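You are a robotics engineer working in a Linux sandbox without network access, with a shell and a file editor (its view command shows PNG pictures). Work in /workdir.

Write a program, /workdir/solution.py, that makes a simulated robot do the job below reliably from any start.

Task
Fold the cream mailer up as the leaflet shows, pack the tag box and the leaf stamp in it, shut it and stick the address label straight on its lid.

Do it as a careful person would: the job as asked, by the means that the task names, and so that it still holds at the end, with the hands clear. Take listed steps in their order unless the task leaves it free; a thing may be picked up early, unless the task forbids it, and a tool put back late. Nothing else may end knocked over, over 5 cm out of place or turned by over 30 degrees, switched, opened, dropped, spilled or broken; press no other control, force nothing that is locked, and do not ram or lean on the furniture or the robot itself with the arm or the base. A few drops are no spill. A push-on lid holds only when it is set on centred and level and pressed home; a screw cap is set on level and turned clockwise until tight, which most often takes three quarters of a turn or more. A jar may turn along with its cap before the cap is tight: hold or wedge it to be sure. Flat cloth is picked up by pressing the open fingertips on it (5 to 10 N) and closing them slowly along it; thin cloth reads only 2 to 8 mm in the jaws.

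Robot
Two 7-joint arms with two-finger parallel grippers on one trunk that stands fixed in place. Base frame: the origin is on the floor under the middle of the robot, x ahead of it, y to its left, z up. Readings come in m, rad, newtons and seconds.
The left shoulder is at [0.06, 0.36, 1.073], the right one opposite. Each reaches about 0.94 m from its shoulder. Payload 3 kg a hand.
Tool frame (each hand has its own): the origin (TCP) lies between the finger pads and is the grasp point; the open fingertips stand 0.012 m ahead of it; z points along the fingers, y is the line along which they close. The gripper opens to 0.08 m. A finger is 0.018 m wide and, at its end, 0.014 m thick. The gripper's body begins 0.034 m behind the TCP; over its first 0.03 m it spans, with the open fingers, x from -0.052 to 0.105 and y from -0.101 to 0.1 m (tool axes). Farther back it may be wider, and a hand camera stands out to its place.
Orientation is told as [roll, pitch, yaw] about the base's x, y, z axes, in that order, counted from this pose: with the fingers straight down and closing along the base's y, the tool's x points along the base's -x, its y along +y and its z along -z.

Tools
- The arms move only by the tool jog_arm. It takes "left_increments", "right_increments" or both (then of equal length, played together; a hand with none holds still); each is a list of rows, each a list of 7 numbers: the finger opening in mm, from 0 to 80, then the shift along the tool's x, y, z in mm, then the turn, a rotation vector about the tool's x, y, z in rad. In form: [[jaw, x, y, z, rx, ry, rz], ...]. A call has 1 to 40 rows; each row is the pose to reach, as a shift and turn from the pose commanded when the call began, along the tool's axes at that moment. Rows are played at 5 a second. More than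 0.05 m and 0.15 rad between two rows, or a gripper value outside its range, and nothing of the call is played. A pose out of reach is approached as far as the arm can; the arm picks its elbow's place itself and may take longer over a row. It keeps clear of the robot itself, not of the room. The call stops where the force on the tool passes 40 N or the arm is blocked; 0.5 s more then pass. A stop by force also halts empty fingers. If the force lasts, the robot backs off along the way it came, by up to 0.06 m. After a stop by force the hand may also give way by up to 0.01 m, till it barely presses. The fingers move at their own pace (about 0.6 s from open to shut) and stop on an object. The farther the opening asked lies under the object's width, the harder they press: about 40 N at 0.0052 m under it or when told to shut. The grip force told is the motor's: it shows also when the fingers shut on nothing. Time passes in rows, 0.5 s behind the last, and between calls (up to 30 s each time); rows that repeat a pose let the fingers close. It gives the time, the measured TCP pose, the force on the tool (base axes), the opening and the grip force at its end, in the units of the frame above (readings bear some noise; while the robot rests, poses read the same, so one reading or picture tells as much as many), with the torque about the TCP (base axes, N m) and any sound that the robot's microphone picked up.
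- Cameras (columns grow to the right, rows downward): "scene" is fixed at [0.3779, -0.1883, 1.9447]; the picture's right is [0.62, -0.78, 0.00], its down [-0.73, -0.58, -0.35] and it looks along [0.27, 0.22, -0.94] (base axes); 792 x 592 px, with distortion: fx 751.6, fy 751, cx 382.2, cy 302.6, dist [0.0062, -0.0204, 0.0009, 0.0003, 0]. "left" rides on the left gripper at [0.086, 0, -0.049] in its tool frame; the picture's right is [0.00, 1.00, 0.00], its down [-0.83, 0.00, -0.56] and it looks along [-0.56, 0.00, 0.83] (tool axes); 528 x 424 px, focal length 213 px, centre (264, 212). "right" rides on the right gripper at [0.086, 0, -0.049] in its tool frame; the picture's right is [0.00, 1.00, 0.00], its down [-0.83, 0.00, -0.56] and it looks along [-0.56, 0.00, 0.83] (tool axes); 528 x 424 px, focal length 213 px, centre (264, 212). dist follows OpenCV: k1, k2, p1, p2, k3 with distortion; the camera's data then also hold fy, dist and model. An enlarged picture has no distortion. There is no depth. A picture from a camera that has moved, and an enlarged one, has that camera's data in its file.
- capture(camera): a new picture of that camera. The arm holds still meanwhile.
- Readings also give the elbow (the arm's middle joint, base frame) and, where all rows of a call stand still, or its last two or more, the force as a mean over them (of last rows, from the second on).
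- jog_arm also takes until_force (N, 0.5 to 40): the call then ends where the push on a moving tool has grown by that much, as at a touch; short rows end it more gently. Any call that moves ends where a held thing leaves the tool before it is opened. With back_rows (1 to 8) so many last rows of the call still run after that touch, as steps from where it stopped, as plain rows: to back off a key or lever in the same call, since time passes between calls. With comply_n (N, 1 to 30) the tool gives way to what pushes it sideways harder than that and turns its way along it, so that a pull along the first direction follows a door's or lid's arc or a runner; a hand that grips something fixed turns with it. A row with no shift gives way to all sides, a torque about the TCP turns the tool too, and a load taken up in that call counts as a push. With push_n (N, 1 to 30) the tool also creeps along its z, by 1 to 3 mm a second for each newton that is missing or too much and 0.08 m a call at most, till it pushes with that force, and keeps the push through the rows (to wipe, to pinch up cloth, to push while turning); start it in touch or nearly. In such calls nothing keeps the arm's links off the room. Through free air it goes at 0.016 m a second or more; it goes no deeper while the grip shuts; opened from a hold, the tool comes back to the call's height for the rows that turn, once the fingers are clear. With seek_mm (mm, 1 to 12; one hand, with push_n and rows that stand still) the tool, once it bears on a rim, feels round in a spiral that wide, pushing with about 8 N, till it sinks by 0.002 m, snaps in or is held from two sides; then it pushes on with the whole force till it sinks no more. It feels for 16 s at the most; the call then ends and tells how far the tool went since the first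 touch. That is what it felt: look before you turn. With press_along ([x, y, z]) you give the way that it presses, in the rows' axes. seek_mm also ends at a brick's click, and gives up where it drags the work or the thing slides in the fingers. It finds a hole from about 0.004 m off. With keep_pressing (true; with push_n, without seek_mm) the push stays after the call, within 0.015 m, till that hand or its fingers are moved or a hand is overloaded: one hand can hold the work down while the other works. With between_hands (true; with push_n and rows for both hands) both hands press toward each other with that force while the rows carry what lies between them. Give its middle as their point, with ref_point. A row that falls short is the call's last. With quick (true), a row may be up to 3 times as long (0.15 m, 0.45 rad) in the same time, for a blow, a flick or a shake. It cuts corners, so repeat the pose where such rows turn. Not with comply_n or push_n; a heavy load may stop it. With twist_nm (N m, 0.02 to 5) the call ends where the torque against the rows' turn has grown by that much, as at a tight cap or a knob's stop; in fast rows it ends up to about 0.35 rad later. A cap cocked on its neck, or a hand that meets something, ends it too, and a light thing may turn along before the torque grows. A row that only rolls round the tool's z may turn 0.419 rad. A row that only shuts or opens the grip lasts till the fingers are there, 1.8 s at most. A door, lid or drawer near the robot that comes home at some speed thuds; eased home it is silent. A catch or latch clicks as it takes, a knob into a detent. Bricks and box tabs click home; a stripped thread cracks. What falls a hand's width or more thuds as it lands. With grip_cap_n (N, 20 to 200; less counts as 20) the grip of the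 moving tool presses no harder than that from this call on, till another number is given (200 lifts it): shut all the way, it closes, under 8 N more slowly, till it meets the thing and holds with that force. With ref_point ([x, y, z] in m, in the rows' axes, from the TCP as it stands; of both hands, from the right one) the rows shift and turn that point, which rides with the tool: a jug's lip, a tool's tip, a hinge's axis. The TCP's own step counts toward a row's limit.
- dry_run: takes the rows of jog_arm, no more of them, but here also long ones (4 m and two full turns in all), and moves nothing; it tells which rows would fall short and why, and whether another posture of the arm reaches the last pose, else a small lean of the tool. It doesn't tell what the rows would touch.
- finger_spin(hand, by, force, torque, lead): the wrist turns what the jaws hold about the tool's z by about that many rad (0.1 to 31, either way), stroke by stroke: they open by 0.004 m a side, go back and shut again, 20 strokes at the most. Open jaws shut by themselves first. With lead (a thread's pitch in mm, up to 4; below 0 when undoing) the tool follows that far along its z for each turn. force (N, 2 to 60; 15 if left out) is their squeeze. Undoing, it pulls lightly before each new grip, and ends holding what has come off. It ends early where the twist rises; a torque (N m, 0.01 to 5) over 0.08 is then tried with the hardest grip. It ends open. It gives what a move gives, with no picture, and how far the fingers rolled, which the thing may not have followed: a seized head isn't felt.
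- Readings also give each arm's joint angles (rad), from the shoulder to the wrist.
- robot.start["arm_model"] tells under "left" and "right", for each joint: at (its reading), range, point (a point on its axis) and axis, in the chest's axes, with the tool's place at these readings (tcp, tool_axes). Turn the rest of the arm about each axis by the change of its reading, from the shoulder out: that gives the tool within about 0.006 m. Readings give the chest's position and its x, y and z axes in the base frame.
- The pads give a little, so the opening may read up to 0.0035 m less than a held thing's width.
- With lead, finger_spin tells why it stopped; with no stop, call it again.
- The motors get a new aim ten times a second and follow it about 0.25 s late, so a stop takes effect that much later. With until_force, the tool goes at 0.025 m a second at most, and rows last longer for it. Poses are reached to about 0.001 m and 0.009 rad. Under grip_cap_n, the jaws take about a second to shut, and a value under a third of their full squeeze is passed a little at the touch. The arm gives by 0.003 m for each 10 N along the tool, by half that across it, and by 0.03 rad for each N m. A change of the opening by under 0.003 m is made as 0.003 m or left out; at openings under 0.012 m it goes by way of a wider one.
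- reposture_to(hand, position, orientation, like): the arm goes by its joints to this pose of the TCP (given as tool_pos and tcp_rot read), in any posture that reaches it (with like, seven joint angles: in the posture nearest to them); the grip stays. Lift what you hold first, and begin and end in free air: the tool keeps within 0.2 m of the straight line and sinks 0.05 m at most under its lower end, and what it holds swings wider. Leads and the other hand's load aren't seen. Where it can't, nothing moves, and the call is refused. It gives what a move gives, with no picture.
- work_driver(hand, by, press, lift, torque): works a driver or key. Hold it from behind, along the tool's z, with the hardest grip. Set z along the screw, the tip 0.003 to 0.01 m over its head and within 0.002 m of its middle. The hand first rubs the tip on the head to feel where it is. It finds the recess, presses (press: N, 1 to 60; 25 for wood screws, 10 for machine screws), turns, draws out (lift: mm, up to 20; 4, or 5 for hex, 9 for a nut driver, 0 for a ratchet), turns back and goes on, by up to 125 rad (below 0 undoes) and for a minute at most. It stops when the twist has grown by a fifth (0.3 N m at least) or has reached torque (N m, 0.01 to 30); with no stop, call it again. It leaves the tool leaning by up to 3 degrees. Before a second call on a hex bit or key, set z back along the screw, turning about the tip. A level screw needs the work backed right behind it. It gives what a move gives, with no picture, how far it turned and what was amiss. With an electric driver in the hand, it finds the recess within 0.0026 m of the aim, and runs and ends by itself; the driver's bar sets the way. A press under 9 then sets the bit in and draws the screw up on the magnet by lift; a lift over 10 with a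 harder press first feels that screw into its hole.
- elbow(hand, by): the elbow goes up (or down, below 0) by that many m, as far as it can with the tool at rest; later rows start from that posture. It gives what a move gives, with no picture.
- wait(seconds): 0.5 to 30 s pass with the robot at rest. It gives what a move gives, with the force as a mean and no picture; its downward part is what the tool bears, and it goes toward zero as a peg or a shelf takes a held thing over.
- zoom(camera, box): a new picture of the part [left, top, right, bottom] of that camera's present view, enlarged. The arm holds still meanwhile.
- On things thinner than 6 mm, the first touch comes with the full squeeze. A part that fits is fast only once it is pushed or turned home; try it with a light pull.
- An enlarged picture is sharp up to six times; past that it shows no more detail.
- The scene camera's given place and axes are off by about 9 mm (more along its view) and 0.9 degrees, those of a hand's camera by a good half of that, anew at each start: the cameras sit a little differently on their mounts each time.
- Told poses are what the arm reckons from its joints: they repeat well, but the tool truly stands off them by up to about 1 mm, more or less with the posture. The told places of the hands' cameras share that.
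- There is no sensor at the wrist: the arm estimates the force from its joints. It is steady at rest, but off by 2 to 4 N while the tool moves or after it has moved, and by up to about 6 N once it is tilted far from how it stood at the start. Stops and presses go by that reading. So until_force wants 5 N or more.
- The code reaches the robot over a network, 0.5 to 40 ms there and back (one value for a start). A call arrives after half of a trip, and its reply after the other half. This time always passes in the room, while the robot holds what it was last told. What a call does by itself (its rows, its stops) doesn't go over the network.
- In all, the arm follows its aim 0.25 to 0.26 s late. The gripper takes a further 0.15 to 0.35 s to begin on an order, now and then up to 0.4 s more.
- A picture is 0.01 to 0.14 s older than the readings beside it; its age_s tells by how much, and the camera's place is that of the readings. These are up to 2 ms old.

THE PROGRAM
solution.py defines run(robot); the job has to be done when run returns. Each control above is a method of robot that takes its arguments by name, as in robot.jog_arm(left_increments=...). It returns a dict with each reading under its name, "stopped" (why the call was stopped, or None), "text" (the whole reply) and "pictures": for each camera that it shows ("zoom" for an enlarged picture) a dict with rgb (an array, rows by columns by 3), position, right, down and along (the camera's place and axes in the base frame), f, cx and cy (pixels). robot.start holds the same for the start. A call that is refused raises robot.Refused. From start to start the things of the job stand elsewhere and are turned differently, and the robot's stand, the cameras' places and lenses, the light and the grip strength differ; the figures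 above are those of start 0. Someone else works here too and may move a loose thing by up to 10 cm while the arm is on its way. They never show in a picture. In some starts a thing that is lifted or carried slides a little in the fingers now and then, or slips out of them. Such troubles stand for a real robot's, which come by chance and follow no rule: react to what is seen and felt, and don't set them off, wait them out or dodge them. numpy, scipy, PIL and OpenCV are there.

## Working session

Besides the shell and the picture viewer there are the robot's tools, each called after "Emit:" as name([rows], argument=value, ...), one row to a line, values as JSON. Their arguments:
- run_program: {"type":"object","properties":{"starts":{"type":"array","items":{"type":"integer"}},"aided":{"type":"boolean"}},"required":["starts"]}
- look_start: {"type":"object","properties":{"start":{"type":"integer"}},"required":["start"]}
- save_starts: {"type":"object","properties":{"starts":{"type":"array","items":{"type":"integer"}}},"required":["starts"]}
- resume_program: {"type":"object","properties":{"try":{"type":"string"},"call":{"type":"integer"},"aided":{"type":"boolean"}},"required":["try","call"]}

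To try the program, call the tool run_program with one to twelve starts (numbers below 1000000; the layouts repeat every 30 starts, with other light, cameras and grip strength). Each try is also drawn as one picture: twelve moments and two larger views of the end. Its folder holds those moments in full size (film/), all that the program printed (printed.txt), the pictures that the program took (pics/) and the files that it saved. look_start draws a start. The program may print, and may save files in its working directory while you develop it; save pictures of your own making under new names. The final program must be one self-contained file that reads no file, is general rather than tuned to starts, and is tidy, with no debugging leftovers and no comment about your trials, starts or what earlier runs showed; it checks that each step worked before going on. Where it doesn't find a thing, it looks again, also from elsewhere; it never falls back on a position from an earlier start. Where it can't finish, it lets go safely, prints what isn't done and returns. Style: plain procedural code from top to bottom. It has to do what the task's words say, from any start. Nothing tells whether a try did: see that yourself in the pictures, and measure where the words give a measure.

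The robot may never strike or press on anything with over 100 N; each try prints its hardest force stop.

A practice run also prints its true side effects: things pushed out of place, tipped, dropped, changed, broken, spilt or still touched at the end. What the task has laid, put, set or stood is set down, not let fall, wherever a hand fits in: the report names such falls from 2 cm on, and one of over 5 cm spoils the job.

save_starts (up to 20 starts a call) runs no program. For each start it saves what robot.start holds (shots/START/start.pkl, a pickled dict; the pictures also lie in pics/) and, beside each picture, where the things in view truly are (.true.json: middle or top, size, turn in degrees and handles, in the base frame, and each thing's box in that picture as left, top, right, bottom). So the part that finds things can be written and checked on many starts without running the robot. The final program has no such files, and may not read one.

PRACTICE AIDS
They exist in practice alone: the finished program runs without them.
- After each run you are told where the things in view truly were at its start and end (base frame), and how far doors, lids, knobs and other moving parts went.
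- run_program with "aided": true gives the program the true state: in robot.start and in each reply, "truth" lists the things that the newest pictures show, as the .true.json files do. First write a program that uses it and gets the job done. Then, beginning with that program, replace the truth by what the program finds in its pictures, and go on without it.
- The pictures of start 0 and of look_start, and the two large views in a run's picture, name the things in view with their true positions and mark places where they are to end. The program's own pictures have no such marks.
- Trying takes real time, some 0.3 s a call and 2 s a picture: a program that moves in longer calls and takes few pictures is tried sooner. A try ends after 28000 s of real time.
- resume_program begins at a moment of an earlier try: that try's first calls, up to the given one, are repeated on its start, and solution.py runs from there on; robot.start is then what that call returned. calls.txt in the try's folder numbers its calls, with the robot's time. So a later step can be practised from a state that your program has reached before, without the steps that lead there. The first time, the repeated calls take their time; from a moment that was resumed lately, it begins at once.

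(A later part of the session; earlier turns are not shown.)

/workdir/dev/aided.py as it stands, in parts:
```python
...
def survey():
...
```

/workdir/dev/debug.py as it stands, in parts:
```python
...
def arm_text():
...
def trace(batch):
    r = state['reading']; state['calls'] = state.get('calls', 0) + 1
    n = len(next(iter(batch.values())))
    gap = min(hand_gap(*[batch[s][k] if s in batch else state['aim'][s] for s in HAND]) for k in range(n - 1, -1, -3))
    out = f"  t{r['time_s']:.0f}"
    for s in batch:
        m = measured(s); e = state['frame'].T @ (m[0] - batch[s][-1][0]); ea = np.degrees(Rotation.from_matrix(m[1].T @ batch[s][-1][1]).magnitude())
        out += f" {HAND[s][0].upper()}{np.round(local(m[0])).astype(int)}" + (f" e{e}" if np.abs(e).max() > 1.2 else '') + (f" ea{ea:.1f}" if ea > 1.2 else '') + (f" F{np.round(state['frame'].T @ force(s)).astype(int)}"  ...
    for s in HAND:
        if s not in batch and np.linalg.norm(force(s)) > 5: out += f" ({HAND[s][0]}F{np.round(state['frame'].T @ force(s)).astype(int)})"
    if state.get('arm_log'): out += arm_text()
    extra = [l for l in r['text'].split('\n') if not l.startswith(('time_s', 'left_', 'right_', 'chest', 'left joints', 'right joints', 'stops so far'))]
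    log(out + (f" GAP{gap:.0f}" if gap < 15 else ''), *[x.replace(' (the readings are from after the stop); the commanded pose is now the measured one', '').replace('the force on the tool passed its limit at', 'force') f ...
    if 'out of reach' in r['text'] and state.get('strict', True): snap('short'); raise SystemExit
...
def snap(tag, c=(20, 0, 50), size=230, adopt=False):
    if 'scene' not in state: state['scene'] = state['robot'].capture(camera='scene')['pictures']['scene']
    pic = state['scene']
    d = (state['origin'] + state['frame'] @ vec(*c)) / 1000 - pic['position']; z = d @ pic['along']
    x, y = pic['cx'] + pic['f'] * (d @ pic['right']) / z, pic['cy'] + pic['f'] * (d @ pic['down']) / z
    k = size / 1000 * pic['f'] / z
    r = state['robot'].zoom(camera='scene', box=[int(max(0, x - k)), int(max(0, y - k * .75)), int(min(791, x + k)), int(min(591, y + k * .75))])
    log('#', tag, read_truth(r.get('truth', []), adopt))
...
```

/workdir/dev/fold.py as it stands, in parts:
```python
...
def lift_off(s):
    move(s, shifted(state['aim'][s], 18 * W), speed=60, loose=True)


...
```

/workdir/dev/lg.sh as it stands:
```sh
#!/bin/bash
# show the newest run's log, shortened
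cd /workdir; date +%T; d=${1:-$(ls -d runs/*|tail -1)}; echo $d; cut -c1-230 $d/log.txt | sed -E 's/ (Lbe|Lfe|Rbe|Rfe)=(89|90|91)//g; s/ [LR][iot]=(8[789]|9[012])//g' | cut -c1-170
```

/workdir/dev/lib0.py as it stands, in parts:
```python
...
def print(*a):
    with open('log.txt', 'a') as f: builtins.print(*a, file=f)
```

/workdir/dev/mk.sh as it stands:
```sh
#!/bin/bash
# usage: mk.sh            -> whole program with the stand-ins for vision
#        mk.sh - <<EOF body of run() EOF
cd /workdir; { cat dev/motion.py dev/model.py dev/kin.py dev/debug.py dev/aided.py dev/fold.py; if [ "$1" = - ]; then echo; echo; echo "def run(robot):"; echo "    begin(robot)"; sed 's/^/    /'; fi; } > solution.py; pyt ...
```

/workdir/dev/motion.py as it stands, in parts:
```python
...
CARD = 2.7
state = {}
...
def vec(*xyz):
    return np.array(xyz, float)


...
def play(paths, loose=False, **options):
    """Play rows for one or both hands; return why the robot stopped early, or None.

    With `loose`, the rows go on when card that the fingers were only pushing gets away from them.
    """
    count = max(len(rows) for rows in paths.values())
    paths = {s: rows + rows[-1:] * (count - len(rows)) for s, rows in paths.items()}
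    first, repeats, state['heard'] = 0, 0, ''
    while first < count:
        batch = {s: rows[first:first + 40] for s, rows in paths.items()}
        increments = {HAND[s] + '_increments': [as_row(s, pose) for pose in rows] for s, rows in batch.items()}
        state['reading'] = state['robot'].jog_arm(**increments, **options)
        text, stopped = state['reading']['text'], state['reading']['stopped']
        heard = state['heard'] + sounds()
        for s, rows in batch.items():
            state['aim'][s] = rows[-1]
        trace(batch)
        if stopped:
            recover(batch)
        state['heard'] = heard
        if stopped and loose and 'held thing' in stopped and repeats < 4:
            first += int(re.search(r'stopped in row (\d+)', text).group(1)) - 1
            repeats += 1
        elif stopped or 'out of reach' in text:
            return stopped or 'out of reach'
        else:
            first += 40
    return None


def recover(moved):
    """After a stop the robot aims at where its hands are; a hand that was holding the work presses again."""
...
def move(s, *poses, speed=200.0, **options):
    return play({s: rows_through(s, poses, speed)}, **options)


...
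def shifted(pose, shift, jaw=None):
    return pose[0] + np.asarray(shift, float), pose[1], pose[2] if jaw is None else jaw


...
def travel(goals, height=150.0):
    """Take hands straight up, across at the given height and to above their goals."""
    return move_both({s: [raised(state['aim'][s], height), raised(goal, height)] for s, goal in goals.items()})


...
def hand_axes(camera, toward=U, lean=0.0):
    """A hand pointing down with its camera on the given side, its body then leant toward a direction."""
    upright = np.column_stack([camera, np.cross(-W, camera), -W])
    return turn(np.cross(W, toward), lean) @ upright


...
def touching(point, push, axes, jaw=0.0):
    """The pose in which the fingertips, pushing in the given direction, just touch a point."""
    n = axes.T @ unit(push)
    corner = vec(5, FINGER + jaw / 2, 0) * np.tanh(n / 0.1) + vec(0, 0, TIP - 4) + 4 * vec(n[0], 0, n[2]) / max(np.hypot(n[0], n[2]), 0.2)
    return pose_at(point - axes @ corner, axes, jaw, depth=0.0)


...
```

Emit:
run_program(starts=[2,16,29], aided=true)

```text
start 2: the program ran to its end; ended at 730 s after 444 calls; force stops 2, the hardest at 41 N; side effects: none; picture: runs/053_start2/film.png
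truly, at the start (base frame, m): cream mailer middle [0.508, 0.133, 0.741], turned -90.0 degrees; tag box middle [0.445, -0.241, 0.757], turned 5.0 degrees; cream mailer inside top [0.512, 0.133, 0.743], turned -90.0 degrees; leaf stamp middle [0.454, -0.341, 0.758], turned -81.0 degrees; address label middle [0.58, -0.279, 0.824], turned -85.0 degrees; label feeder middle [0.63, -0.275, 0.786], turned -85.0 degrees; brown project board middle [0.544, -0.283, 0.744], turned -85.0 degrees; cream mailer right outer wall middle [0.508, 0.01, 0.741], turned to -0.0 degrees (shut 90.0, open 0.0); cream mailer back wall middle [0.597, 0.132, 0.741], turned to -0.0 degrees (shut 90.0, open 0.0); cream mailer front wall middle [0.42, 0.133, 0.741], turned to 0.0 degrees (shut 90.0, open 0.0); cream mailer right wall top middle [0.508, -0.023, 0.741], turned to 0.0 degrees (shut 90.0, open 0.0); cream mailer right back ear middle [0.595, 0.016, 0.741], turned to 0.0 degrees (shut 90.0, open 0.0); cream mailer right front ear middle [0.421, 0.017, 0.741], turned to -0.0 degrees (shut 90.0, open 0.0); cream mailer right inner wall middle [0.508, -0.055, 0.741], turned to 0.0 degrees (shut 90.0, open 0.0); cream mailer left outer wall middle [0.509, 0.256, 0.741], turned to -0.0 degrees (shut 90.0, open 0.0); cream mailer lid middle [0.684, 0.132, 0.741], turned to -0.0 degrees (shut 90.0, open 0.0)
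truly, at the end (base frame, m): address label middle [0.52, 0.098, 0.8], turned -90.0 degrees; felt pad middle [0.527, 0.513, 0.764], turned -90.0 degrees; cream mailer right wall top middle [0.519, 0.025, 0.801], turned to 85.1 degrees (shut 90.0, open 0.0); cream mailer left wall top middle [0.522, 0.205, 0.801], turned to 86.8 degrees (shut 90.0, open 0.0); cream mailer left front ear middle [0.488, 0.206, 0.77], turned to 89.5 degrees (shut 90.0, open 0.0); cream mailer left outer wall middle [0.522, 0.209, 0.771], turned to 89.5 degrees (shut 90.0, open 0.0); cream mailer right outer wall middle [0.519, 0.022, 0.771], turned to 89.5 degrees (shut 90.0, open 0.0); brown project board middle [0.544, -0.283, 0.744], turned -85.0 degrees; cream mailer right inner wall middle [0.519, 0.029, 0.772], turned to 94.1 degrees (shut 90.0, open 0.0); cream mailer left inner wall middle [0.521, 0.201, 0.772], turned to 92.5 degrees (shut 90.0, open 0.0); cream mailer left lid wing middle [0.522, 0.196, 0.776], turned to 93.0 degrees (shut 90.0, open 0.0); label feeder middle [0.63, -0.275, 0.786], turned -85.0 degrees; red leaf blotter middle [0.625, 0.513, 0.764], turned -90.0 degrees; cream mailer lid middle [0.521, 0.115, 0.798], turned to 91.5 degrees (shut 90.0, open 0.0); cream mailer front wall middle [0.461, 0.116, 0.771], turned to 89.4 degrees (shut 90.0, open 0.0); cream mailer tuck flap middle [0.464, 0.116, 0.77], turned to 88.0 degrees (shut 90.0, open 0.0)
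truly, parts that move: cream mailer right outer wall turns from 90 (shut) to 0 (open) degrees: -0 at the start, -0.1 to 90.5 on the way, 89.5 at the end; cream mailer back wall turns from 90 (shut) to 0 (open) degrees: -0 at the start, -0 to 91.3 on the way, 90.8 at the end; cream mailer front wall turns from 90 (shut) to 0 (open) degrees: 0 at the start, 0 to 146.6 on the way, 89.4 at the end; cream mailer right wall top turns from 90 (shut) to 0 (open) degrees: 0 at the start, 0 to 87.9 on the way, 85.1 at the end; cream mailer right back ear turns from 90 (shut) to 0 (open) degrees: 0 at the start, 0 to 152.6 on the way, 89.5 at the end; cream mailer right front ear turns from 90 (shut) to 0 (open) degrees: -0 at the start, -27.9 to 152.9 on the way, 89.5 at the end; cream mailer right inner wall turns from 90 (shut) to 0 (open) degrees: 0 at the start, 0 to 126.7 on the way, 94.1 at the end; cream mailer left outer wall turns from 90 (shut) to 0 (open) degrees: -0 at the start, -0.1 to 90.5 on the way, 89.5 at the end

start 16: the program crashed; ended at 27 s after 34 calls; force stops 1, the hardest at 40 N; side effects: none; picture: runs/053_start16/film.png
truly, at the start (base frame, m): cream mailer middle [0.573, 0.319, 0.741], turned -91.0 degrees; tag box middle [0.61, -0.032, 0.757], turned -2.0 degrees; cream mailer inside top [0.577, 0.319, 0.743], turned -91.0 degrees; leaf stamp middle [0.606, -0.132, 0.758], turned -88.0 degrees; address label middle [0.738, -0.087, 0.824], turned -92.0 degrees; cream mailer front wall middle [0.485, 0.321, 0.741], turned to 0.0 degrees (shut 90.0, open 0.0); cream mailer right front ear middle [0.484, 0.205, 0.741], turned to -0.0 degrees (shut 90.0, open 0.0); cream mailer left front ear middle [0.489, 0.437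, 0.741], turned to -0.0 degrees (shut 90.0, open 0.0); cream mailer right outer wall middle [0.571, 0.196, 0.741], turned to -0.0 degrees (shut 90.0, open 0.0); cream mailer left outer wall middle [0.576, 0.442, 0.741], turned to -0.0 degrees (shut 90.0, open 0.0); cream mailer right wall top middle [0.57, 0.163, 0.741], turned to 0.0 degrees (shut 90.0, open 0.0); cream mailer back wall middle [0.662, 0.317, 0.741], turned to -0.0 degrees (shut 90.0, open 0.0); cream mailer left wall top middle [0.577, 0.475, 0.741], turned to 0.0 degrees (shut 90.0, open 0.0); brown project board middle [0.703, -0.085, 0.744], turned -92.0 degrees; cream mailer right inner wall middle [0.57, 0.131, 0.741], turned to 0.0 degrees (shut 90.0, open 0.0); cream mailer right back ear middle [0.658, 0.201, 0.741], turned to 0.0 degrees (shut 90.0, open 0.0)
truly, at the end (base frame, m): cream mailer middle [0.548, 0.295, 0.741], turned -90.0 degrees; tag box middle [0.61, -0.032, 0.757], turned -2.0 degrees; cream mailer inside top [0.552, 0.295, 0.743], turned -90.0 degrees; leaf stamp middle [0.606, -0.132, 0.758], turned -88.0 degrees; address label middle [0.738, -0.087, 0.824], turned -92.0 degrees; cream mailer front wall middle [0.46, 0.295, 0.742], turned to 0.0 degrees (shut 90.0, open 0.0); cream mailer right outer wall middle [0.548, 0.172, 0.742], turned to 0.0 degrees (shut 90.0, open 0.0); cream mailer back wall middle [0.637, 0.294, 0.741], turned to -0.0 degrees (shut 90.0, open 0.0); cream mailer right front ear middle [0.461, 0.179, 0.742], turned to 0.1 degrees (shut 90.0, open 0.0); cream mailer left outer wall middle [0.549, 0.418, 0.742], turned to 0.1 degrees (shut 90.0, open 0.0); cream mailer right wall top middle [0.548, 0.139, 0.742], turned to 0.0 degrees (shut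 90.0, open 0.0); cream mailer left front ear middle [0.461, 0.411, 0.742], turned to 0.1 degrees (shut 90.0, open 0.0); cream mailer right back ear middle [0.635, 0.178, 0.742], turned to 0.0 degrees (shut 90.0, open 0.0); cream mailer left back ear middle [0.636, 0.41, 0.742], turned to 0.0 degrees (shut 90.0, open 0.0); cream mailer left wall top middle [0.549, 0.45, 0.742], turned to 0.0 degrees (shut 90.0, open 0.0); cream mailer right inner wall middle [0.548, 0.106, 0.742], turned to 0.0 degrees (shut 90.0, open 0.0)
truly, parts that move: cream mailer front wall turns from 90 (shut) to 0 (open) degrees: 0 at the start, 0 to 0 on the way, 0 at the end; cream mailer right front ear turns from 90 (shut) to 0 (open) degrees: -0 at the start, -0 to 0.1 on the way, 0.1 at the end; cream mailer left front ear turns from 90 (shut) to 0 (open) degrees: -0 at the start, -0 to 0.1 on the way, 0.1 at the end; cream mailer right outer wall turns from 90 (shut) to 0 (open) degrees: -0 at the start, -0 to -0 on the way, 0 at the end; cream mailer left outer wall turns from 90 (shut) to 0 (open) degrees: -0 at the start, -0 to 0.1 on the way, 0.1 at the end; cream mailer right wall top turns from 90 (shut) to 0 (open) degrees: 0 at the start, 0 to 0 on the way, 0 at the end; cream mailer back wall turns from 90 (shut) to 0 (open) degrees: -0 at the start, -0 to -0 on the way, -0 at the end; cream mailer left wall top turns from 90 (shut) to 0 (open) degrees: 0 at the start, 0 to 0 on the way, 0 at the end
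Traceback (most recent call last):
  File "solution.py", line 922, in run
    slide_blank(flat_place)
    ~~~~~~~~~~~^^^^^^^^^^^^
  File "solution.py", line 515, in slide_blank
    raise Trouble('the blank does not stay where it is slid')
<run_path>.Trouble: the blank does not stay where it is slid

start 29: the program crashed; ended at 26 s after 34 calls; force stops 2, the hardest at 40 N; side effects: none; picture: runs/053_start29/film.png
truly, at the start (base frame, m): cream mailer middle [0.652, 0.299, 0.741], turned -60.0 degrees; tag box middle [0.614, -0.077, 0.757], turned -4.0 degrees; cream mailer inside top [0.656, 0.301, 0.743], turned -60.0 degrees; leaf stamp middle [0.607, -0.176, 0.758], turned -90.0 degrees; address label middle [0.741, -0.136, 0.824], turned -94.0 degrees; cream mailer front wall middle [0.576, 0.255, 0.741], turned to 0.0 degrees (shut 90.0, open 0.0); cream mailer left front ear middle [0.519, 0.357, 0.741], turned to -0.0 degrees (shut 90.0, open 0.0); cream mailer right front ear middle [0.635, 0.155, 0.741], turned to -0.0 degrees (shut 90.0, open 0.0); cream mailer left outer wall middle [0.591, 0.406, 0.741], turned to -0.0 degrees (shut 90.0, open 0.0); brown project board middle [0.705, -0.133, 0.744], turned -94.0 degrees; cream mailer right outer wall middle [0.714, 0.193, 0.741], turned to -0.0 degrees (shut 90.0, open 0.0); cream mailer left wall top middle [0.575, 0.435, 0.741], turned to 0.0 degrees (shut 90.0, open 0.0); cream mailer back wall middle [0.729, 0.344, 0.741], turned to -0.0 degrees (shut 90.0, open 0.0); cream mailer right wall top middle [0.73, 0.164, 0.741], turned to 0.0 degrees (shut 90.0, open 0.0); cream mailer left inner wall middle [0.559, 0.463, 0.741], turned to 0.0 degrees (shut 90.0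, open 0.0); cream mailer left back ear middle [0.67, 0.444, 0.741], turned to 0.0 degrees (shut 90.0, open 0.0)
truly, at the end (base frame, m): cream mailer middle [0.63, 0.274, 0.741], turned -59.0 degrees; tag box middle [0.614, -0.077, 0.757], turned -4.0 degrees; cream mailer inside top [0.634, 0.276, 0.743], turned -59.0 degrees; leaf stamp middle [0.607, -0.176, 0.758], turned -90.0 degrees; address label middle [0.741, -0.136, 0.824], turned -94.0 degrees; cream mailer front wall middle [0.554, 0.229, 0.742], turned to 0.0 degrees (shut 90.0, open 0.0); cream mailer right front ear middle [0.615, 0.13, 0.742], turned to 0.1 degrees (shut 90.0, open 0.0); cream mailer right outer wall middle [0.693, 0.169, 0.742], turned to 0.1 degrees (shut 90.0, open 0.0); cream mailer left front ear middle [0.496, 0.33, 0.742], turned to 0.2 degrees (shut 90.0, open 0.0); cream mailer back wall middle [0.706, 0.32, 0.742], turned to 0.0 degrees (shut 90.0, open 0.0); cream mailer left outer wall middle [0.567, 0.38, 0.742], turned to 0.0 degrees (shut 90.0, open 0.0); cream mailer right wall top middle [0.71, 0.14, 0.742], turned to 0.0 degrees (shut 90.0, open 0.0); cream mailer right back ear middle [0.764, 0.219, 0.742], turned to 0.1 degrees (shut 90.0, open 0.0); cream mailer left wall top middle [0.55, 0.408, 0.742], turned to 0.0 degrees (shut 90.0, open 0.0); cream mailer right inner wall middle [0.726, 0.113, 0.742], turned to 0.0 degrees (shut 90.0, open 0.0); cream mailer left back ear middle [0.646, 0.419, 0.742], turned to 0.0 degrees (shut 90.0, open 0.0)
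truly, parts that move: cream mailer front wall turns from 90 (shut) to 0 (open) degrees: 0 at the start, 0 to 0 on the way, 0 at the end; cream mailer left front ear turns from 90 (shut) to 0 (open) degrees: -0 at the start, -0 to 0.2 on the way, 0.2 at the end; cream mailer right front ear turns from 90 (shut) to 0 (open) degrees: -0 at the start, -0 to 0.1 on the way, 0.1 at the end; cream mailer left outer wall turns from 90 (shut) to 0 (open) degrees: -0 at the start, -0 to -0 on the way, 0 at the end; cream mailer right outer wall turns from 90 (shut) to 0 (open) degrees: -0 at the start, -0 to 0.1 on the way, 0.1 at the end; cream mailer left wall top turns from 90 (shut) to 0 (open) degrees: 0 at the start, 0 to 0 on the way, 0 at the end; cream mailer back wall turns from 90 (shut) to 0 (open) degrees: -0 at the start, -0 to -0 on the way, 0 at the end; cream mailer right wall top turns from 90 (shut) to 0 (open) degrees: 0 at the start, 0 to 0 on the way, 0 at the end
Traceback (most recent call last):
  File "solution.py", line 922, in run
    slide_blank(flat_place)
    ~~~~~~~~~~~^^^^^^^^^^^^
  File "solution.py", line 515, in slide_blank
    raise Trouble('the blank does not stay where it is slid')
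<run_path>.Trouble: the blank does not stay where it is slid
```

```bash
cd /workdir; dev/lg.sh runs/053_start16 | head -40; dev/lg.sh runs/053_start29 | head -24; grep -c . runs/053_start2/log.txt; grep -nE "^#|force|stopped|GAP|floor|heard" runs/053_start2/log.txt | sed -E 's/ (Lbe|Lfe|Rbe|Rfe)=(89|90|91)//g; s/ [LR][iot]=(8[789]|9[012])//g' | cut -c1-150
```

```text
19:18:41
runs/053_start16
# begin d[0. 0.] dyaw -0.0 z0 tilt 0 
  t2 L[-89  -2 287] j80.0 left hand out of reach, approached as far as the arm can: row 1
  t2 R[   5 -469  322] j80.0 right hand out of reach, approached as far as the arm can: row 1
  t5 L[   9 -118  410] j80.0 R[  15 -519  410] j80.0
# survey left  d[0. 0.] dyaw -0.1 z0 tilt 0 
# survey right  d[0. 0.] dyaw 0.0 z0 tilt 0 
places 525 280.0 21.0 884.99660423839
  t7 R[-112 -652  260] j80.0
  t10 L[  0   1 170] j69.9
# blank left  d[0. 0.] dyaw 0.1 z0 tilt 0 
  t11 L[  0   1 150] j69.9
  t12 L[ 0  0 19] j69.9
  t14 L[ 0  0 15] e[0.2 0.3 4.6] F[-4  1 12] j69.9
  t16 L[-46 -38  15] e[1.4 1.7 4.7] F[ 2  4 12] j69.9
  t17 L[-47 -40  29] j69.9
  t19 L[  0   0 170] j69.9
# blank left  d[26. 16.] dyaw -0.3 z0 tilt 0 
  t20 L[  1   0 170] j69.9
# blank left  d[0. 0.] dyaw 0.0 z0 tilt 0 
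  t21 L[  1   0 150] j69.9
  t22 L[ 1  0 19] j69.9
  t24 L[ 1  0 15] e[ 1.1 -0.4  4.6] F[-5  0 13] j70.2
  t24 L[-8 -4 15] e[18.2 12.4  4.6] j69.9 stopped in row 3 (left hand): force 40 N
  t25 L[-8 -4 34] j69.9
  t27 L[  0   0 170] j69.9
# blank left  d[23. 15.] dyaw -0.3 z0 tilt 0 
19:18:41
runs/053_start29
# begin d[0. 0.] dyaw 0.0 z0 tilt 0 
  t1 L[-93  16 333] j80.0 left hand out of reach, approached as far as the arm can: row 1
  t2 R[-356 -316  311] j80.0 right hand out of reach, approached as far as the arm can: row 1
  t3 L[-112  -50  410] j80.0 R[-312 -397  410] j80.0
# survey left  d[0. 0.] dyaw -0.0 z0 tilt 0 
# survey right  d[0. 0.] dyaw 0.0 z0 tilt 0 
places 592.0 240.0 -28.0 956.2433308422919
  t5 R[-490 -443  260] j80.0
  t7 L[ -1  -1 170] j70.0
# blank left  d[0. 0.] dyaw 0.0 z0 tilt 0 
  t8 L[  0   0 150] j70.0
  t10 L[ 0  0 19] j70.0
  t11 L[ 0  0 15] e[ 0.5 -0.4  4.2] F[-2  2 10] j70.0
  t12 L[-30  -8  15] e[51.1 12.6  4.5] ea30.0 j70.0 stopped in row 5 (left hand): force 40 N
  t13 L[-31  -8  32] j70.0
  t16 L[  0   0 170] j70.0
# blank left  d[54. 51.] dyaw 30.3 z0 tilt 0 
  t17 L[  0   0 171] j70.0
# blank left  d[0. 0.] dyaw 0.0 z0 tilt 0 
  t18 L[  0   0 150] j70.0
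  t20 L[ 0  1 19] j70.0
  t21 L[ 0  1 15] e[0.5 1.  4.5] F[-2  3 10] j70.3
383
1:# begin d[0. 0.] dyaw 0.0 z0 tilt 0 
5:# survey left  d[0. 0.] dyaw 0.0 z0 tilt 0 
6:# survey right  d[0. 0.] dyaw 0.0 z0 tilt 0 
10:# blank left  d[0. 0.] dyaw 0.0 z0 tilt 0 
13:# calib left  d[0. 0.] dyaw 0.0 z0 tilt 0 
15:# calib left  d[0. 0.] dyaw 0.0 z0 tilt 0 
17:# calib left  d[0. 0.] dyaw 0.0 z0 tilt 0 
21:# calib right  d[0. 0.] dyaw 0.0 z0 tilt 0 
23:# calib right  d[0. 0.] dyaw 0.0 z0 tilt 0 
25:# calib right  d[0. 0.] dyaw 0.0 z0 tilt 0 
32:# look left  d[0. 0.] dyaw -0.3 z0 tilt 0 
40:   floor 0.9 height 0.4 slack -2.15
42:# hold d[1. 0.] dyaw -0.3 z0 tilt 0 Lbe=81
45:# look left (('back ear', 1),) d[1. 0.] dyaw -0.3 z0 tilt 0 Lbe=43
48:# hold d[0. 0.] dyaw 0.0 z0 tilt 0 Lbe=154
51:# look left (('back ear', 1),) d[0. 0.] dyaw 0.0 z0 tilt 0 Lbe=92
53:# look left  d[0. 0.] dyaw 0.0 z0 tilt 0 Lbe=92
61:   floor 0.8 height 0.8 slack -0.4
63:# hold d[ 0. -1.] dyaw 0.3 z0 tilt 0 Lbe=92 Li=75 Lt=3
66:# look left (('inner', 1),) d[ 0. -1.] dyaw 0.3 z0 tilt 0 Lbe=92 Li=42
73:# look right  d[0. 0.] dyaw 0.0 z0 tilt 0 Lbe=92 Li=42
81:   floor 0.4 height 1.0 slack -2.85
83:# hold d[1. 0.] dyaw 0.0 z0 tilt 0 Lbe=92 Rbe=80
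86:# look right (('back ear', -1),) d[1. 0.] dyaw 0.0 z0 tilt 0 Lbe=92 Rbe=42
89:# hold d[0. 0.] dyaw 0.0 z0 tilt 0 Lbe=92 Rbe=153
92:# look right (('back ear', -1),) d[0. 0.] dyaw 0.0 z0 tilt 0 Lbe=92 Li=41
94:# look right  d[0. 0.] dyaw 0.0 z0 tilt 0 Lbe=92 Li=41
102:   floor 0.7 height 0.8 slack 0.41
104:# hold d[0. 0.] dyaw 0.3 z0 tilt 0 Lbe=92 Ri=74 Rt=4
107:# look right (('inner', -1),) d[0. 0.] dyaw 0.3 z0 tilt 0 Lbe=92 Li=41 Ri=41
114:# look left  d[0. 0.] dyaw 0.0 z0 tilt 0 Lbe=92 Ri=41
115:  t195 L[-101   24   19] (rF[-6 -3 23]) GAP8
116:  t196 L[-101   24   17] (rF[-6 -4 23]) GAP8
117:  t198 L[-101   24   16] e[-1.   0.2  2.8] F[-3  0  9] (rF[-6 -4 22]) GAP8
118:  t199 L[-101   24   20] (rF[-6 -4 23]) GAP8
122:   floor 0.8 height 1.0 slack -5.6
123:  t207 L[-106   26   55] e[-4.   1.6  0.4] F[-11   3   5] (rF[ 0  0 20]) GAP12
124:# hold d[5. 1.] dyaw -1.8 z0 tilt 0 F=46 Ri=40
127:# look left ('front',) d[5. 1.] dyaw -1.8 z0 tilt 0 F=21 Ri=40
129:  t222 L[-36  -3  43] e[-8.1  1.3  7.3] ea1.7 F[-2  2  5] (rF[2 3 6]) GAP4 stopped in row 24 (right hand): force 40 N
130:  t223 R[ 10 -31  18] e[4.3 0.6 9.9] F[ 3  2 26] GAP12
131:# hold d[7.  1.2] dyaw -0.0 z0 tilt 0 F=131 Ri=40
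134:# look left ('front',) d[7.  1.2] dyaw -0.0 z0 tilt 0 F=75 Ri=40
136:  t252 L[-33  -7  39] e[-5.3 -3.3  2.6] F[-14  -1  10] (rF[ 4  2 25]) GAP-2
137:# hold d[1. 0.] dyaw -0.3 z0 tilt 0 F=147 Lfe=-28 Rfe=-28 Ri=40
138:  t270 L[-104   -5   82] (rF[ 3  2 26]) GAP4
140:# look left ('front',) d[1. 0.] dyaw -0.3 z0 tilt 0 F=87 Lfe=-13 Rfe=-13 Ri=40
142:  t278 R[   0 -172  147] e[ 0.2 -2.  -3.3] j59.5 GAP2
147:# look right  d[-1. -1.] dyaw -0.0 z1 tilt 0 F=90 Lfe=-13 Li=40 Rfe=-13 Ri=40
151:# hold d[-1. -0.] dyaw -0.3 z1 tilt 0 F=90 Lfe=-13 Li=40 Rfe=153 Ri=40
154:# look right (('front ear', -1),) d[0. 0.] dyaw 0.0 z1 tilt 0 F=90 Lfe=-13 Li=40 Ri=40
161:# look left  d[0. 0.] dyaw -0.3 z1 tilt 0 F=90 Lfe=-13 Li=40 Ri=40
165:# hold d[-1. -0.] dyaw 0.3 z1 tilt 0 F=90 Lfe=154 Li=40 Ri=40
168:# look left (('front ear', 1),) d[0. 0.] dyaw 0.3 z1 tilt 0 F=90 Lfe=92 Li=40 Ri=40
174:# hold d[-2.  -0.1] dyaw -0.0 z1 tilt 0 B=57 F=91 Lfe=92 Li=40
178:  t357 L[18 90 34] F[1 2 3] j2.5 GAP9
179:# hold d[-1. -0.] dyaw -0.0 z1 tilt 0 B=90 F=91 Lfe=92 Li=40
180:  t362 R[-59 -60  47] e[-0.4 -1.5 -2.5] j27.6 GAP9
190:# look left  d[ 0.1 -2. ] dyaw 1.2 z1 tilt 0 B=84 Lfe=92 Li=40 lid=7
194:# hold d[-1. -1.] dyaw 0.0 z2 tilt 1 F=88 Lfe=92 Li=23 Rwg=2 lid=8
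200:  t399 L[-6 87 44] e[ 0.4 -4.  12.8] j20.8 (rF[1 5 2]) stopped in row 5 (left hand): the held thing left the tool; the commanded pose is now the m
206:   heard: click, click
207:# hold d[-2.  2.] dyaw -1.0 z0 tilt 0 B=84 F=88 Li=100 Lt=80 lid=7
211:# hold d[-2.  1.] dyaw -1.0 z0 tilt 0 B=85 F=88 lid=5
222:# look right  d[-0.  2.] dyaw 0.0 z1 tilt 0 B=87 F=90 Ri=40
225:  t439 R[ -6 -98 108] e[ -0.1 -24.3  -3.5] j2.5 (lF[-1 -1  5]) GAP10 right hand out of reach, approached as far as the arm can: row 13 (row 13: th
226:# hold d[0. 0.] dyaw -0.2 z2 tilt 1 F=90 Ri=40 Ro=69 Rt=3
227:  t445 R[ -6 -97 108] e[ -0.1 -23.3  -3.7] j60.1 (lF[-1  0  5]) GAP10
231:  t453 R[ -5 -95  70] e[  1.3 -17.   23.2] ea2.0 F[0 1 6] j41.2 stopped in row 7 (right hand): force 41 N
232:  t457 R[ -7 -89  32] e[-0.6  1.7  1.3] F[0 4 4] j15.8 stopped in row 14 (right hand): the held thing left the tool; the commanded pose is now the
238:# hold d[ 0. -1.] dyaw 0.1 z1 tilt 0 F=90 Ri=106 Rt=74
241:  t470 R[ -4 -89  28] e[ 2.4  1.7 14.9] F[-4 -5 32] j13.9 heard: click, click
242:# hold d[ 0. -1.] dyaw 0.1 z1 tilt 0 F=90
251:# look left  d[-1. -2.] dyaw 0.0 z0 tilt 0 B=90 F=90
254:# tag box right  d[0. 0.] dyaw 0.0 z0 tilt 0
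265:# leaf stamp right  d[0. 0.] dyaw 0.0 z0 tilt 0
281:  t536 L[ 25  25 178] e[ 1.4 -0.3  4.1] F[ 2  0 10] (rF[-1  0 16]) GAP10
282:# hold d[-2.9 -5.1] dyaw 4.0 z1 tilt 1 B=90 Rwg=4 tuck=119
283:  t547 L[ 32  25 265] (rF[ 2  1 14]) GAP10
290:# look left ('tuck',) d[ 3.  -0.9] dyaw 0.0 z0 tilt 0 B=90 F=90 tuck=70
296:# look left  d[0. 0.] dyaw 0.0 z0 tilt 0 B=90 F=90 Ri=94
299:# hold d[2. 0.] dyaw -1.0 z1 tilt 0 F=90 Lwg=157 Ri=94 lid=-2 tuck=70
302:# look left (('wing', 1),) d[2. 1.] dyaw 0.0 z0 tilt 0 B=89 F=90 Lwg=93 Ri=94
310:# look right  d[ 1. -1.] dyaw 0.0 z0 tilt 0 B=90 F=90 Lwg=93 Rt=86
313:# hold d[3.  1.1] dyaw 2.0 z1 tilt 0 F=90 Rt=85 Rwg=152 lid=-3 tuck=70
316:# look right (('wing', -1),) d[1. 0.] dyaw 0.0 z0 tilt 0 B=90 F=90 Lwg=93 Rt=85 Rwg=89
322:# look left ('lid', 'tuck') d[0. 0.] dyaw 0.0 z0 tilt 0 B=90 F=90 Lwg=93 Rwg=89 tuck=70
330:# hold d[-11.   -1.2] dyaw 0.0 z0 tilt 0 B=91 F=89 Lwg=93 Rt=85 Rwg=89 lid=91 tuck=88
334:# look left ('lid',) d[ 0.  -1.2] dyaw 0.0 z0 tilt 0 B=91 F=89 Lwg=93 Rt=85 lid=91 tuck=88
336:# address label right  d[0. 0.] dyaw 0.0 z0 tilt 0 F=89 Lwg=93 lid=91 tuck=88
344:# look left  d[0. 0.] dyaw 0.0 z0 tilt 0 F=89 Lwg=93 lid=91 tuck=88
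382:# look left  d[ 1. -1.] dyaw 0.0 z0 tilt 0 B=91 F=89 Lwg=93 Rt=85 lid=92 tuck=88
```

View /workdir/runs/053_start2/film.png

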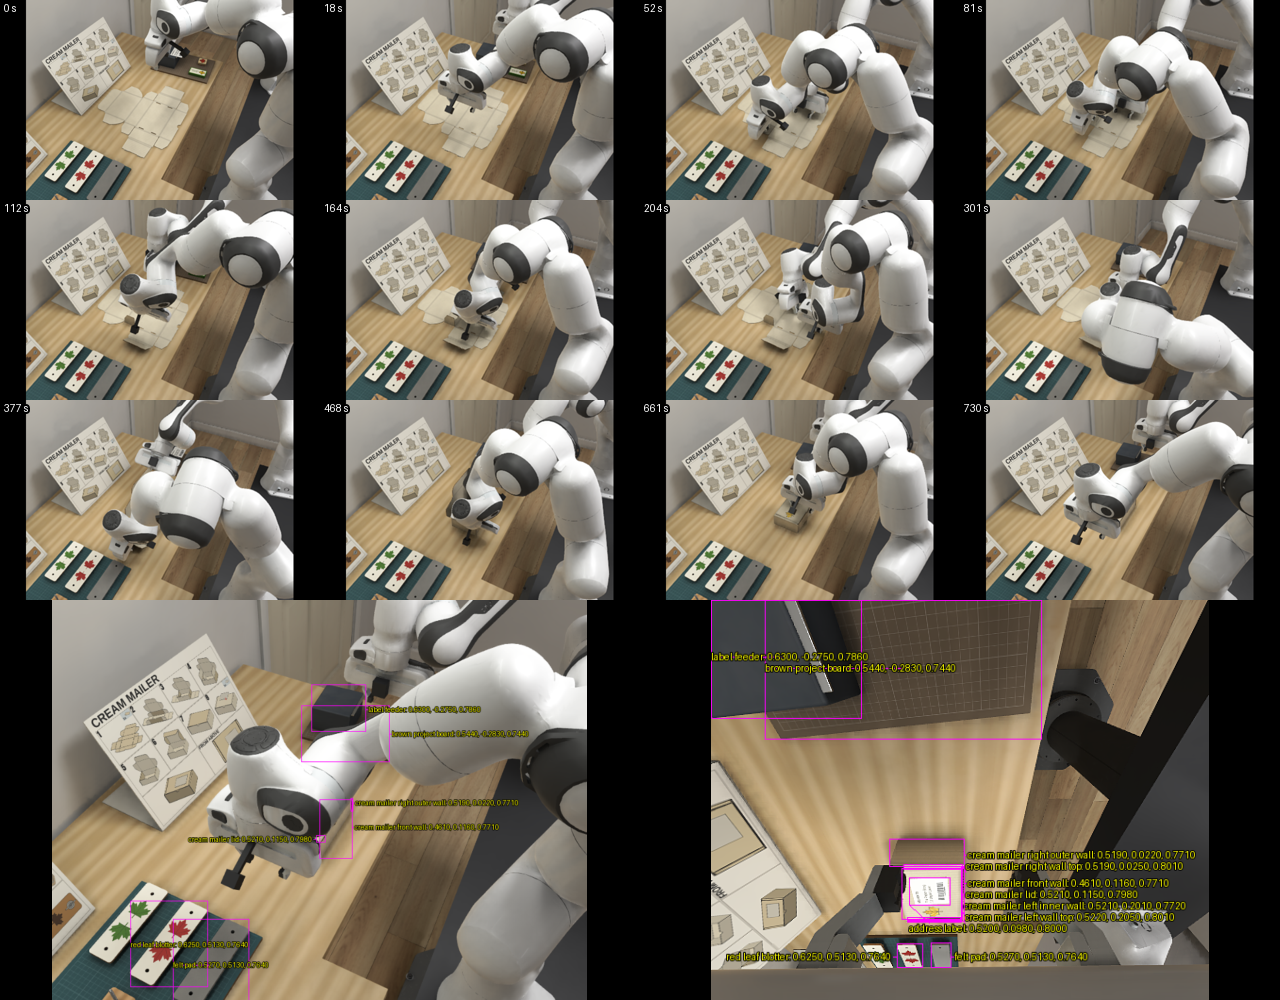

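```bash
cd /workdir && for d in runs/053_*; do echo $d; ls -l --time-style=full-iso $d | cut -c30-100; ls -l --time-style=full-iso $d/pics | sed -n '2p;$p' | cut -c30-120; done; nproc; uptime; sed -n 110,143p runs/053_start2/log.txt | cut -c1-200; sed -n 216,243p runs/053_start2/log.txt | cut -c1-260
```

```text
runs/053_start16

563 1970-01-01 00:00:00.000000000 +0000 calls.txt
096 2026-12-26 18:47:00.260883617 +0000 film
329 1970-01-01 00:00:00.000000000 +0000 film.png
113 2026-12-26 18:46:50.832883273 +0000 log.txt
530 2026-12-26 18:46:50.836883273 +0000 looks.pkl
096 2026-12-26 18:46:50.820638910 +0000 pics
517 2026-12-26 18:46:50.836883273 +0000 printed.txt
368 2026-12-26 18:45:50.168481715 +0000 solution.py
96 1970-01-01 00:00:00.000000000 +0000 000_left.json
69 1970-01-01 00:00:00.000000000 +0000 038_zoom.png
runs/053_start2

8449 1970-01-01 00:00:00.000000000 +0000 calls.txt
4096 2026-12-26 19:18:24.464952483 +0000 film
3868 1970-01-01 00:00:00.000000000 +0000 film.png
8806 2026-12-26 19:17:48.080951154 +0000 log.txt
6828 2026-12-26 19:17:45.216951049 +0000 looks.pkl
2288 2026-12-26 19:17:45.199192200 +0000 pics
   0 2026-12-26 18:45:51.407365281 +0000 printed.txt
3368 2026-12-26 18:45:50.869952043 +0000 solution.py
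95 1970-01-01 00:00:00.000000000 +0000 000_left.json
18 1970-01-01 00:00:00.000000000 +0000 491_zoom.png
runs/053_start29

561 1970-01-01 00:00:00.000000000 +0000 calls.txt
096 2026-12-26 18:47:04.512883773 +0000 film
217 1970-01-01 00:00:00.000000000 +0000 film.png
167 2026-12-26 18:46:54.904883422 +0000 log.txt
457 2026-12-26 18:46:54.904883422 +0000 looks.pkl
096 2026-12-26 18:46:54.888520188 +0000 pics
517 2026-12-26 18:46:54.908883422 +0000 printed.txt
368 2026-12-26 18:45:51.581185411 +0000 solution.py
96 1970-01-01 00:00:00.000000000 +0000 000_left.json
33 1970-01-01 00:00:00.000000000 +0000 038_zoom.png
2
 19:18:52 up  6:54,  0 users,  load average: 0.00, 0.00, 0.00
  t189 R[ 10 -31 149]
  t190 R[ 10 -31  23]
  t192 R[ 10 -31  18] e[ 1.  -0.2  9.6] F[-6 -4 24]
  t193 L[-129   24  120] j70.4 (rF[-6 -3 23])
# look left  d[0. 0.] dyaw 0.0 z0 tilt 0 Lbe=92 Rbe=91 Ri=41
  t195 L[-101   24   19] (rF[-6 -3 23]) GAP8
  t196 L[-101   24   17] (rF[-6 -4 23]) GAP8
  t198 L[-101   24   16] e[-1.   0.2  2.8] F[-3  0  9] (rF[-6 -4 22]) GAP8
  t199 L[-101   24   20] (rF[-6 -4 23]) GAP8
  t201 L[-142   24   17] (rF[-6 -5 23])
  t202 L[-135   24   14] (rF[-6 -4 23])
  t204 L[-126   25   14] e[-4.4  1.1  0.1] F[-11   3   3] (rF[-1 -1 21])
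   floor 0.8 height 1.0 slack -5.6
  t207 L[-106   26   55] e[-4.   1.6  0.4] F[-11   3   5] (rF[ 0  0 20]) GAP12
# hold d[5. 1.] dyaw -1.8 z0 tilt 0 F=46 Lbe=91 Rbe=91 Ri=40
  t212 L[-158   24   54] (rF[ 0  0 20])
  t212 L[-158   24  109] j70.1 (rF[ 0  0 20])
# look left ('front',) d[5. 1.] dyaw -1.8 z0 tilt 0 F=21 Lbe=91 Rbe=91 Ri=40
  t216 L[-132   -4   16] (rF[-1  0 22])
  t222 L[-36  -3  43] e[-8.1  1.3  7.3] ea1.7 F[-2  2  5] (rF[2 3 6]) GAP4 stopped in row 24 (right hand): force 40 N
  t223 R[ 10 -31  18] e[4.3 0.6 9.9] F[ 3  2 26] GAP12
# hold d[7.  1.2] dyaw -0.0 z0 tilt 0 F=131 Lbe=91 Rbe=91 Ri=40
  t240 L[-104   -5   82] (rF[ 3  2 26])
  t243 L[-100   69  130] j70.4 (rF[ 3  1 26])
# look left ('front',) d[7.  1.2] dyaw -0.0 z0 tilt 0 F=75 Lbe=91 Rbe=91 Ri=40
  t247 L[-133   -5   15] (rF[ 2  2 26])
  t252 L[-33  -7  39] e[-5.3 -3.3  2.6] F[-14  -1  10] (rF[ 4  2 25]) GAP-2
# hold d[1. 0.] dyaw -0.3 z0 tilt 0 F=147 Lbe=91 Lfe=-28 Rbe=91 Rfe=-28 Ri=40
  t270 L[-104   -5   82] (rF[ 3  2 26]) GAP4
  t273 L[-101   69  130] e[-0.8 -1.2 -0.3] j70.4 (rF[ 2  1 26])
# look left ('front',) d[1. 0.] dyaw -0.3 z0 tilt 0 F=87 Lbe=91 Lfe=-13 Rbe=91 Rfe=-13 Ri=40
  t274 R[ -3 -35  23] e[-0.6 -1.8 -2.8]
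  t278 R[   0 -172  147] e[ 0.2 -2.  -3.3] j59.5 GAP2
  t279 R[ -76 -152  127] e[-0.8 -2.2 -2.6] j69.4
  t424 L[-59  62  48] F[-2 -3  5] j2.8 (rF[ 1  2 21])
  t426 R[ 61 -86 155] e[ 1.6 -1.   8.2] F[2 3 3] j39.7
  t427 R[  58 -137  199] j39.7
  t430 R[ -30 -200  189] j69.8
  t431 R[ -29 -150  159] j69.8 (lF[-1 -1  5])
  t432 R[ -29 -150  160] j69.8 (lF[ 0 -2  5])
# look right  d[-0.  2.] dyaw 0.0 z1 tilt 0 B=87 F=90 Lbe=90 Lfe=90 Li=91 Lo=90 Lt=89 Rfe=90 Ri=40
  t434 R[  -6 -179   46] j69.8
  t436 R[  -6 -179   46] F[1 5 1] j2.5
  t439 R[ -6 -98 108] e[ -0.1 -24.3  -3.5] j2.5 (lF[-1 -1  5]) GAP10 right hand out of reach, approached as far as the arm can: row 13 (row 13: the arm would meet the other arm; short by 0.004 m and 0.0 rad)
# hold d[0. 0.] dyaw -0.2 z2 tilt 1 F=90 Lfe=90 Li=91 Lo=90 Lt=89 Rbe=91 Rfe=90 Ri=40 Ro=69 Rt=3
  t445 R[ -6 -97 108] e[ -0.1 -23.3  -3.7] j60.1 (lF[-1  0  5]) GAP10
  t446 R[  -6 -147  144] e[  0.1 -22.6  -3.2] j70.1
  t448 R[  -6 -238   96] e[ -0.1 -23.6  -3.9] j70.1 (lF[-2 -2  6])
  t451 R[  -6 -111   72] e[  0.2 -23.5  -3.1] F[1 1 6] j69.8 (lF[ 0 -3  4])
  t453 R[ -5 -95  70] e[  1.3 -17.   23.2] ea2.0 F[0 1 6] j41.2 stopped in row 7 (right hand): force 41 N
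  t457 R[ -7 -89  32] e[-0.6  1.7  1.3] F[0 4 4] j15.8 stopped in row 14 (right hand): the held thing left the tool; the commanded pose is now the measured one
  t458 R[ -6 -89  32] e[-0.2  1.2  1.3] F[-1  5  6] j15.5
  t459 R[ -6 -91  32] F[-1  0  5] j10.2
  t461 R[ -5 -91  31] e[ 0.9 -0.1  9.8] F[-6 -7 25] j9.6
  t462 R[ -5 -91  31] e[ 1.1 -0.1 12.7] F[-6 -7 29] j9.6
  t464 R[ -5 -90  30] e[ 1.3  0.1 14.4] F[-8 -8 33] j9.6
# hold d[ 0. -1.] dyaw 0.1 z1 tilt 0 F=90 Lbe=90 Lfe=90 Li=91 Lo=90 Lt=88 Rbe=90 Rfe=90 Ri=106 Ro=90 Rt=74
  t468 R[ -4 -90  30] e[ 2.5  0.4 13.8] F[1 1 5] j12.4
  t468 R[ -4 -90  30] e[ 2.5  0.4 13.8] F[1 1 5] j12.4
  t470 R[ -4 -89  28] e[ 2.4  1.7 14.9] F[-4 -5 32] j13.9 heard: click, click
# hold d[ 0. -1.] dyaw 0.1 z1 tilt 0 F=90 Lbe=90 Lfe=90 Li=91 Lo=90 Lt=88 Rbe=90 Rfe=90 Ri=92 Ro=90 Rt=88
  t474 R[ -6 -91 147] F[-1  4  1] j59.8
```

```bash
cd /workdir && sed -n '255,262p' runs/053_start2/calls.txt | cut -c1-300; grep -n "elbow" dev/fold_old.py; cat dev/kin.py; ls runs/053_start2/pics | head; cat runs/053_start2/pics/491_zoom.json | head -30; grep -n " sw" runs/04[4-9]*/log.txt | tail -12 | cut -c1-220
```

```text
255 423.1 s jog_arm
256 424.0 s jog_arm
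257 426.0 s jog_arm
258 426.9 s jog_arm
259 430.3 s jog_arm
260 431.4 s jog_arm
261 432.1 s reposture_to
262 432.1 s capture


# ---------------------------------------------------------------- arm postures

def arm_points(s, joints):
    """Points on the seven joint axes, then the TCP and the tool's axes, for given joint angles."""
    model = state['arms'][HAND[s]]
    spin, shift, points = np.eye(3), np.zeros(3), []
    for angle, rest, point, axis in zip(joints, model['at'], model['point'], model['axis']):
        point = 1000 * np.array(point)
        points.append(spin @ point + shift)
        step = Rotation.from_rotvec(unit(axis) * (angle - rest)).as_matrix()
        spin, shift = spin @ step, spin @ (point - step @ point) + shift
    points.append(spin @ (1000 * np.array(model['tcp'])) + shift)
    origin, chest = state['chest']
    return np.array(points) @ chest.T + origin, chest @ spin @ np.array(model['tool_axes']).T


def posture_for(s, pose, swivel=10.0):
    """Joint angles that reach a pose with the elbow up and swung outward by about `swivel` degrees."""
    limits = np.array(state['arms'][HAND[s]]['range'])

    def misfit(joints):
        points, axes = arm_points(s, joints)
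        along = unit(points[4] - points[0])
        outward = s * unit(np.cross(W, along))
        elbow = points[3] - points[0]
        swung = np.degrees(np.arctan2(elbow @ outward, elbow @ (s * np.cross(along, outward))))
        twist = Rotation.from_matrix(axes.T @ pose[1]).as_rotvec()
        return np.r_[points[7] - pose[0], 300 * twist, 0.1 * (swung - swivel), 0.3 * joints[[0, 2, 4]]]

    fits = [least_squares(misfit, [0.2, 0.4, 0.0, 2.0, 0.0, 0.7, roll], bounds=(limits[:, 0] + 0.1, limits[:, 1] - 0.1), max_nfev=40) for roll in (0.0, -2.0)]
    return min(fits, key=lambda fit: fit.cost).x
000_left.json
000_left.png
000_right.json
000_right.png
000_scene.json
000_scene.png
001_scene.json
001_scene.png
002_left.json
002_left.png
{"position": [0.1543, 0.8692, 1.7215], "right": [-0.8873, -0.4613, 0.0], "down": [-0.3326, 0.6398, -0.6928], "along": [0.3196, -0.6147, -0.7211], "f": 2139.6, "cx": 385.9, "cy": 234.5, "age_s": 0.07}runs/048_start2/log.txt:9:# swapped d[0. 0.] dyaw 0.0 z1 tilt 0 B=87 F=90 Lbe=90 Lfe=90 Li=91 Lo=90 Lt=89 Rfe=90
runs/049_start2/log.txt:10:# swapped d[0. 0.] dyaw 0.0 z1 tilt 0 B=87 F=90 Lfe=90 Li=91 Lo=90 Lt=89 Rfe=90
runs/049_start2/log.txt:116:# swap d[ 0.2 -4. ] dyaw 3.7 z0 tilt 0 F=90 Lfe=90 Li=91 Lo=90 Lt=88 Ri=90 Ro=90 Rt=89 Rwg=9 tuck flap=76
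```

```bash
cd /workdir
python3 - <<'E'
import re
p='/workdir/dev/motion.py'; t=open(p).read()
t=t.replace("""        if stopped:
            recover(batch)""","""        if stopped or 'out of reach' in text:
            recover(batch)""")
open(p,'w').write(t)
p='/workdir/dev/debug.py'; t=open(p).read()
t=t.replace("""    if state.get('arm_log'): out += arm_text()
""","""    if state.get('arm_log') or 'meet' in r['text'] or 'blocked' in r['text']: out += arm_text()
    with open('arms.txt', 'a') as f: builtins.print(f"t{r['time_s']:.0f}", arm_text(), file=f)
""")
open(p,'w').write(t)
E
dev/mk.sh - <<'E'
survey()
def trial(tag, axes, jaw, depth, d, speed, **kw):
    snap('before '+tag, adopt=True)
    target = touching(vec(30,0,CARD), -W, axes, jaw)
    travel({1: target}, 50)
    move(1, shifted(target, 12 * W), shifted(target, 4 * W))
    move(1, shifted(target, -depth * W), speed=15)
    move(1, shifted(state['aim'][1], state['frame'] @ d), speed=speed, loose=True, **kw)
    lift_off(1)
    snap('after '+tag+str(d))
trial('closed x slow', hand_axes(-U), 0, 2.0, vec(-30,0,0), 15)
trial('closed x fast', hand_axes(-U), 0, 2.0, vec(-30,0,0), 60)
trial('open x', hand_axes(V), 70, 4.0, vec(0,-30,0), 20)
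trial('open x light', hand_axes(V), 70, 1.5, vec(0,-30,0), 20)
trial('open y light', hand_axes(V), 70, 1.5, vec(-20,0,0), 20)
trial('single lean x', hand_axes(-U, V, 20), 0, 4.0, vec(20,0,0), 20)
trial('lean about y, trailing', hand_axes(V, V, 15), 60, 3.0, vec(0,30,0), 20)
trial('lean about y, leading', hand_axes(V, V, 15), 60, 3.0, vec(0,-30,0), 20)
E
```

```text
(no output)
```

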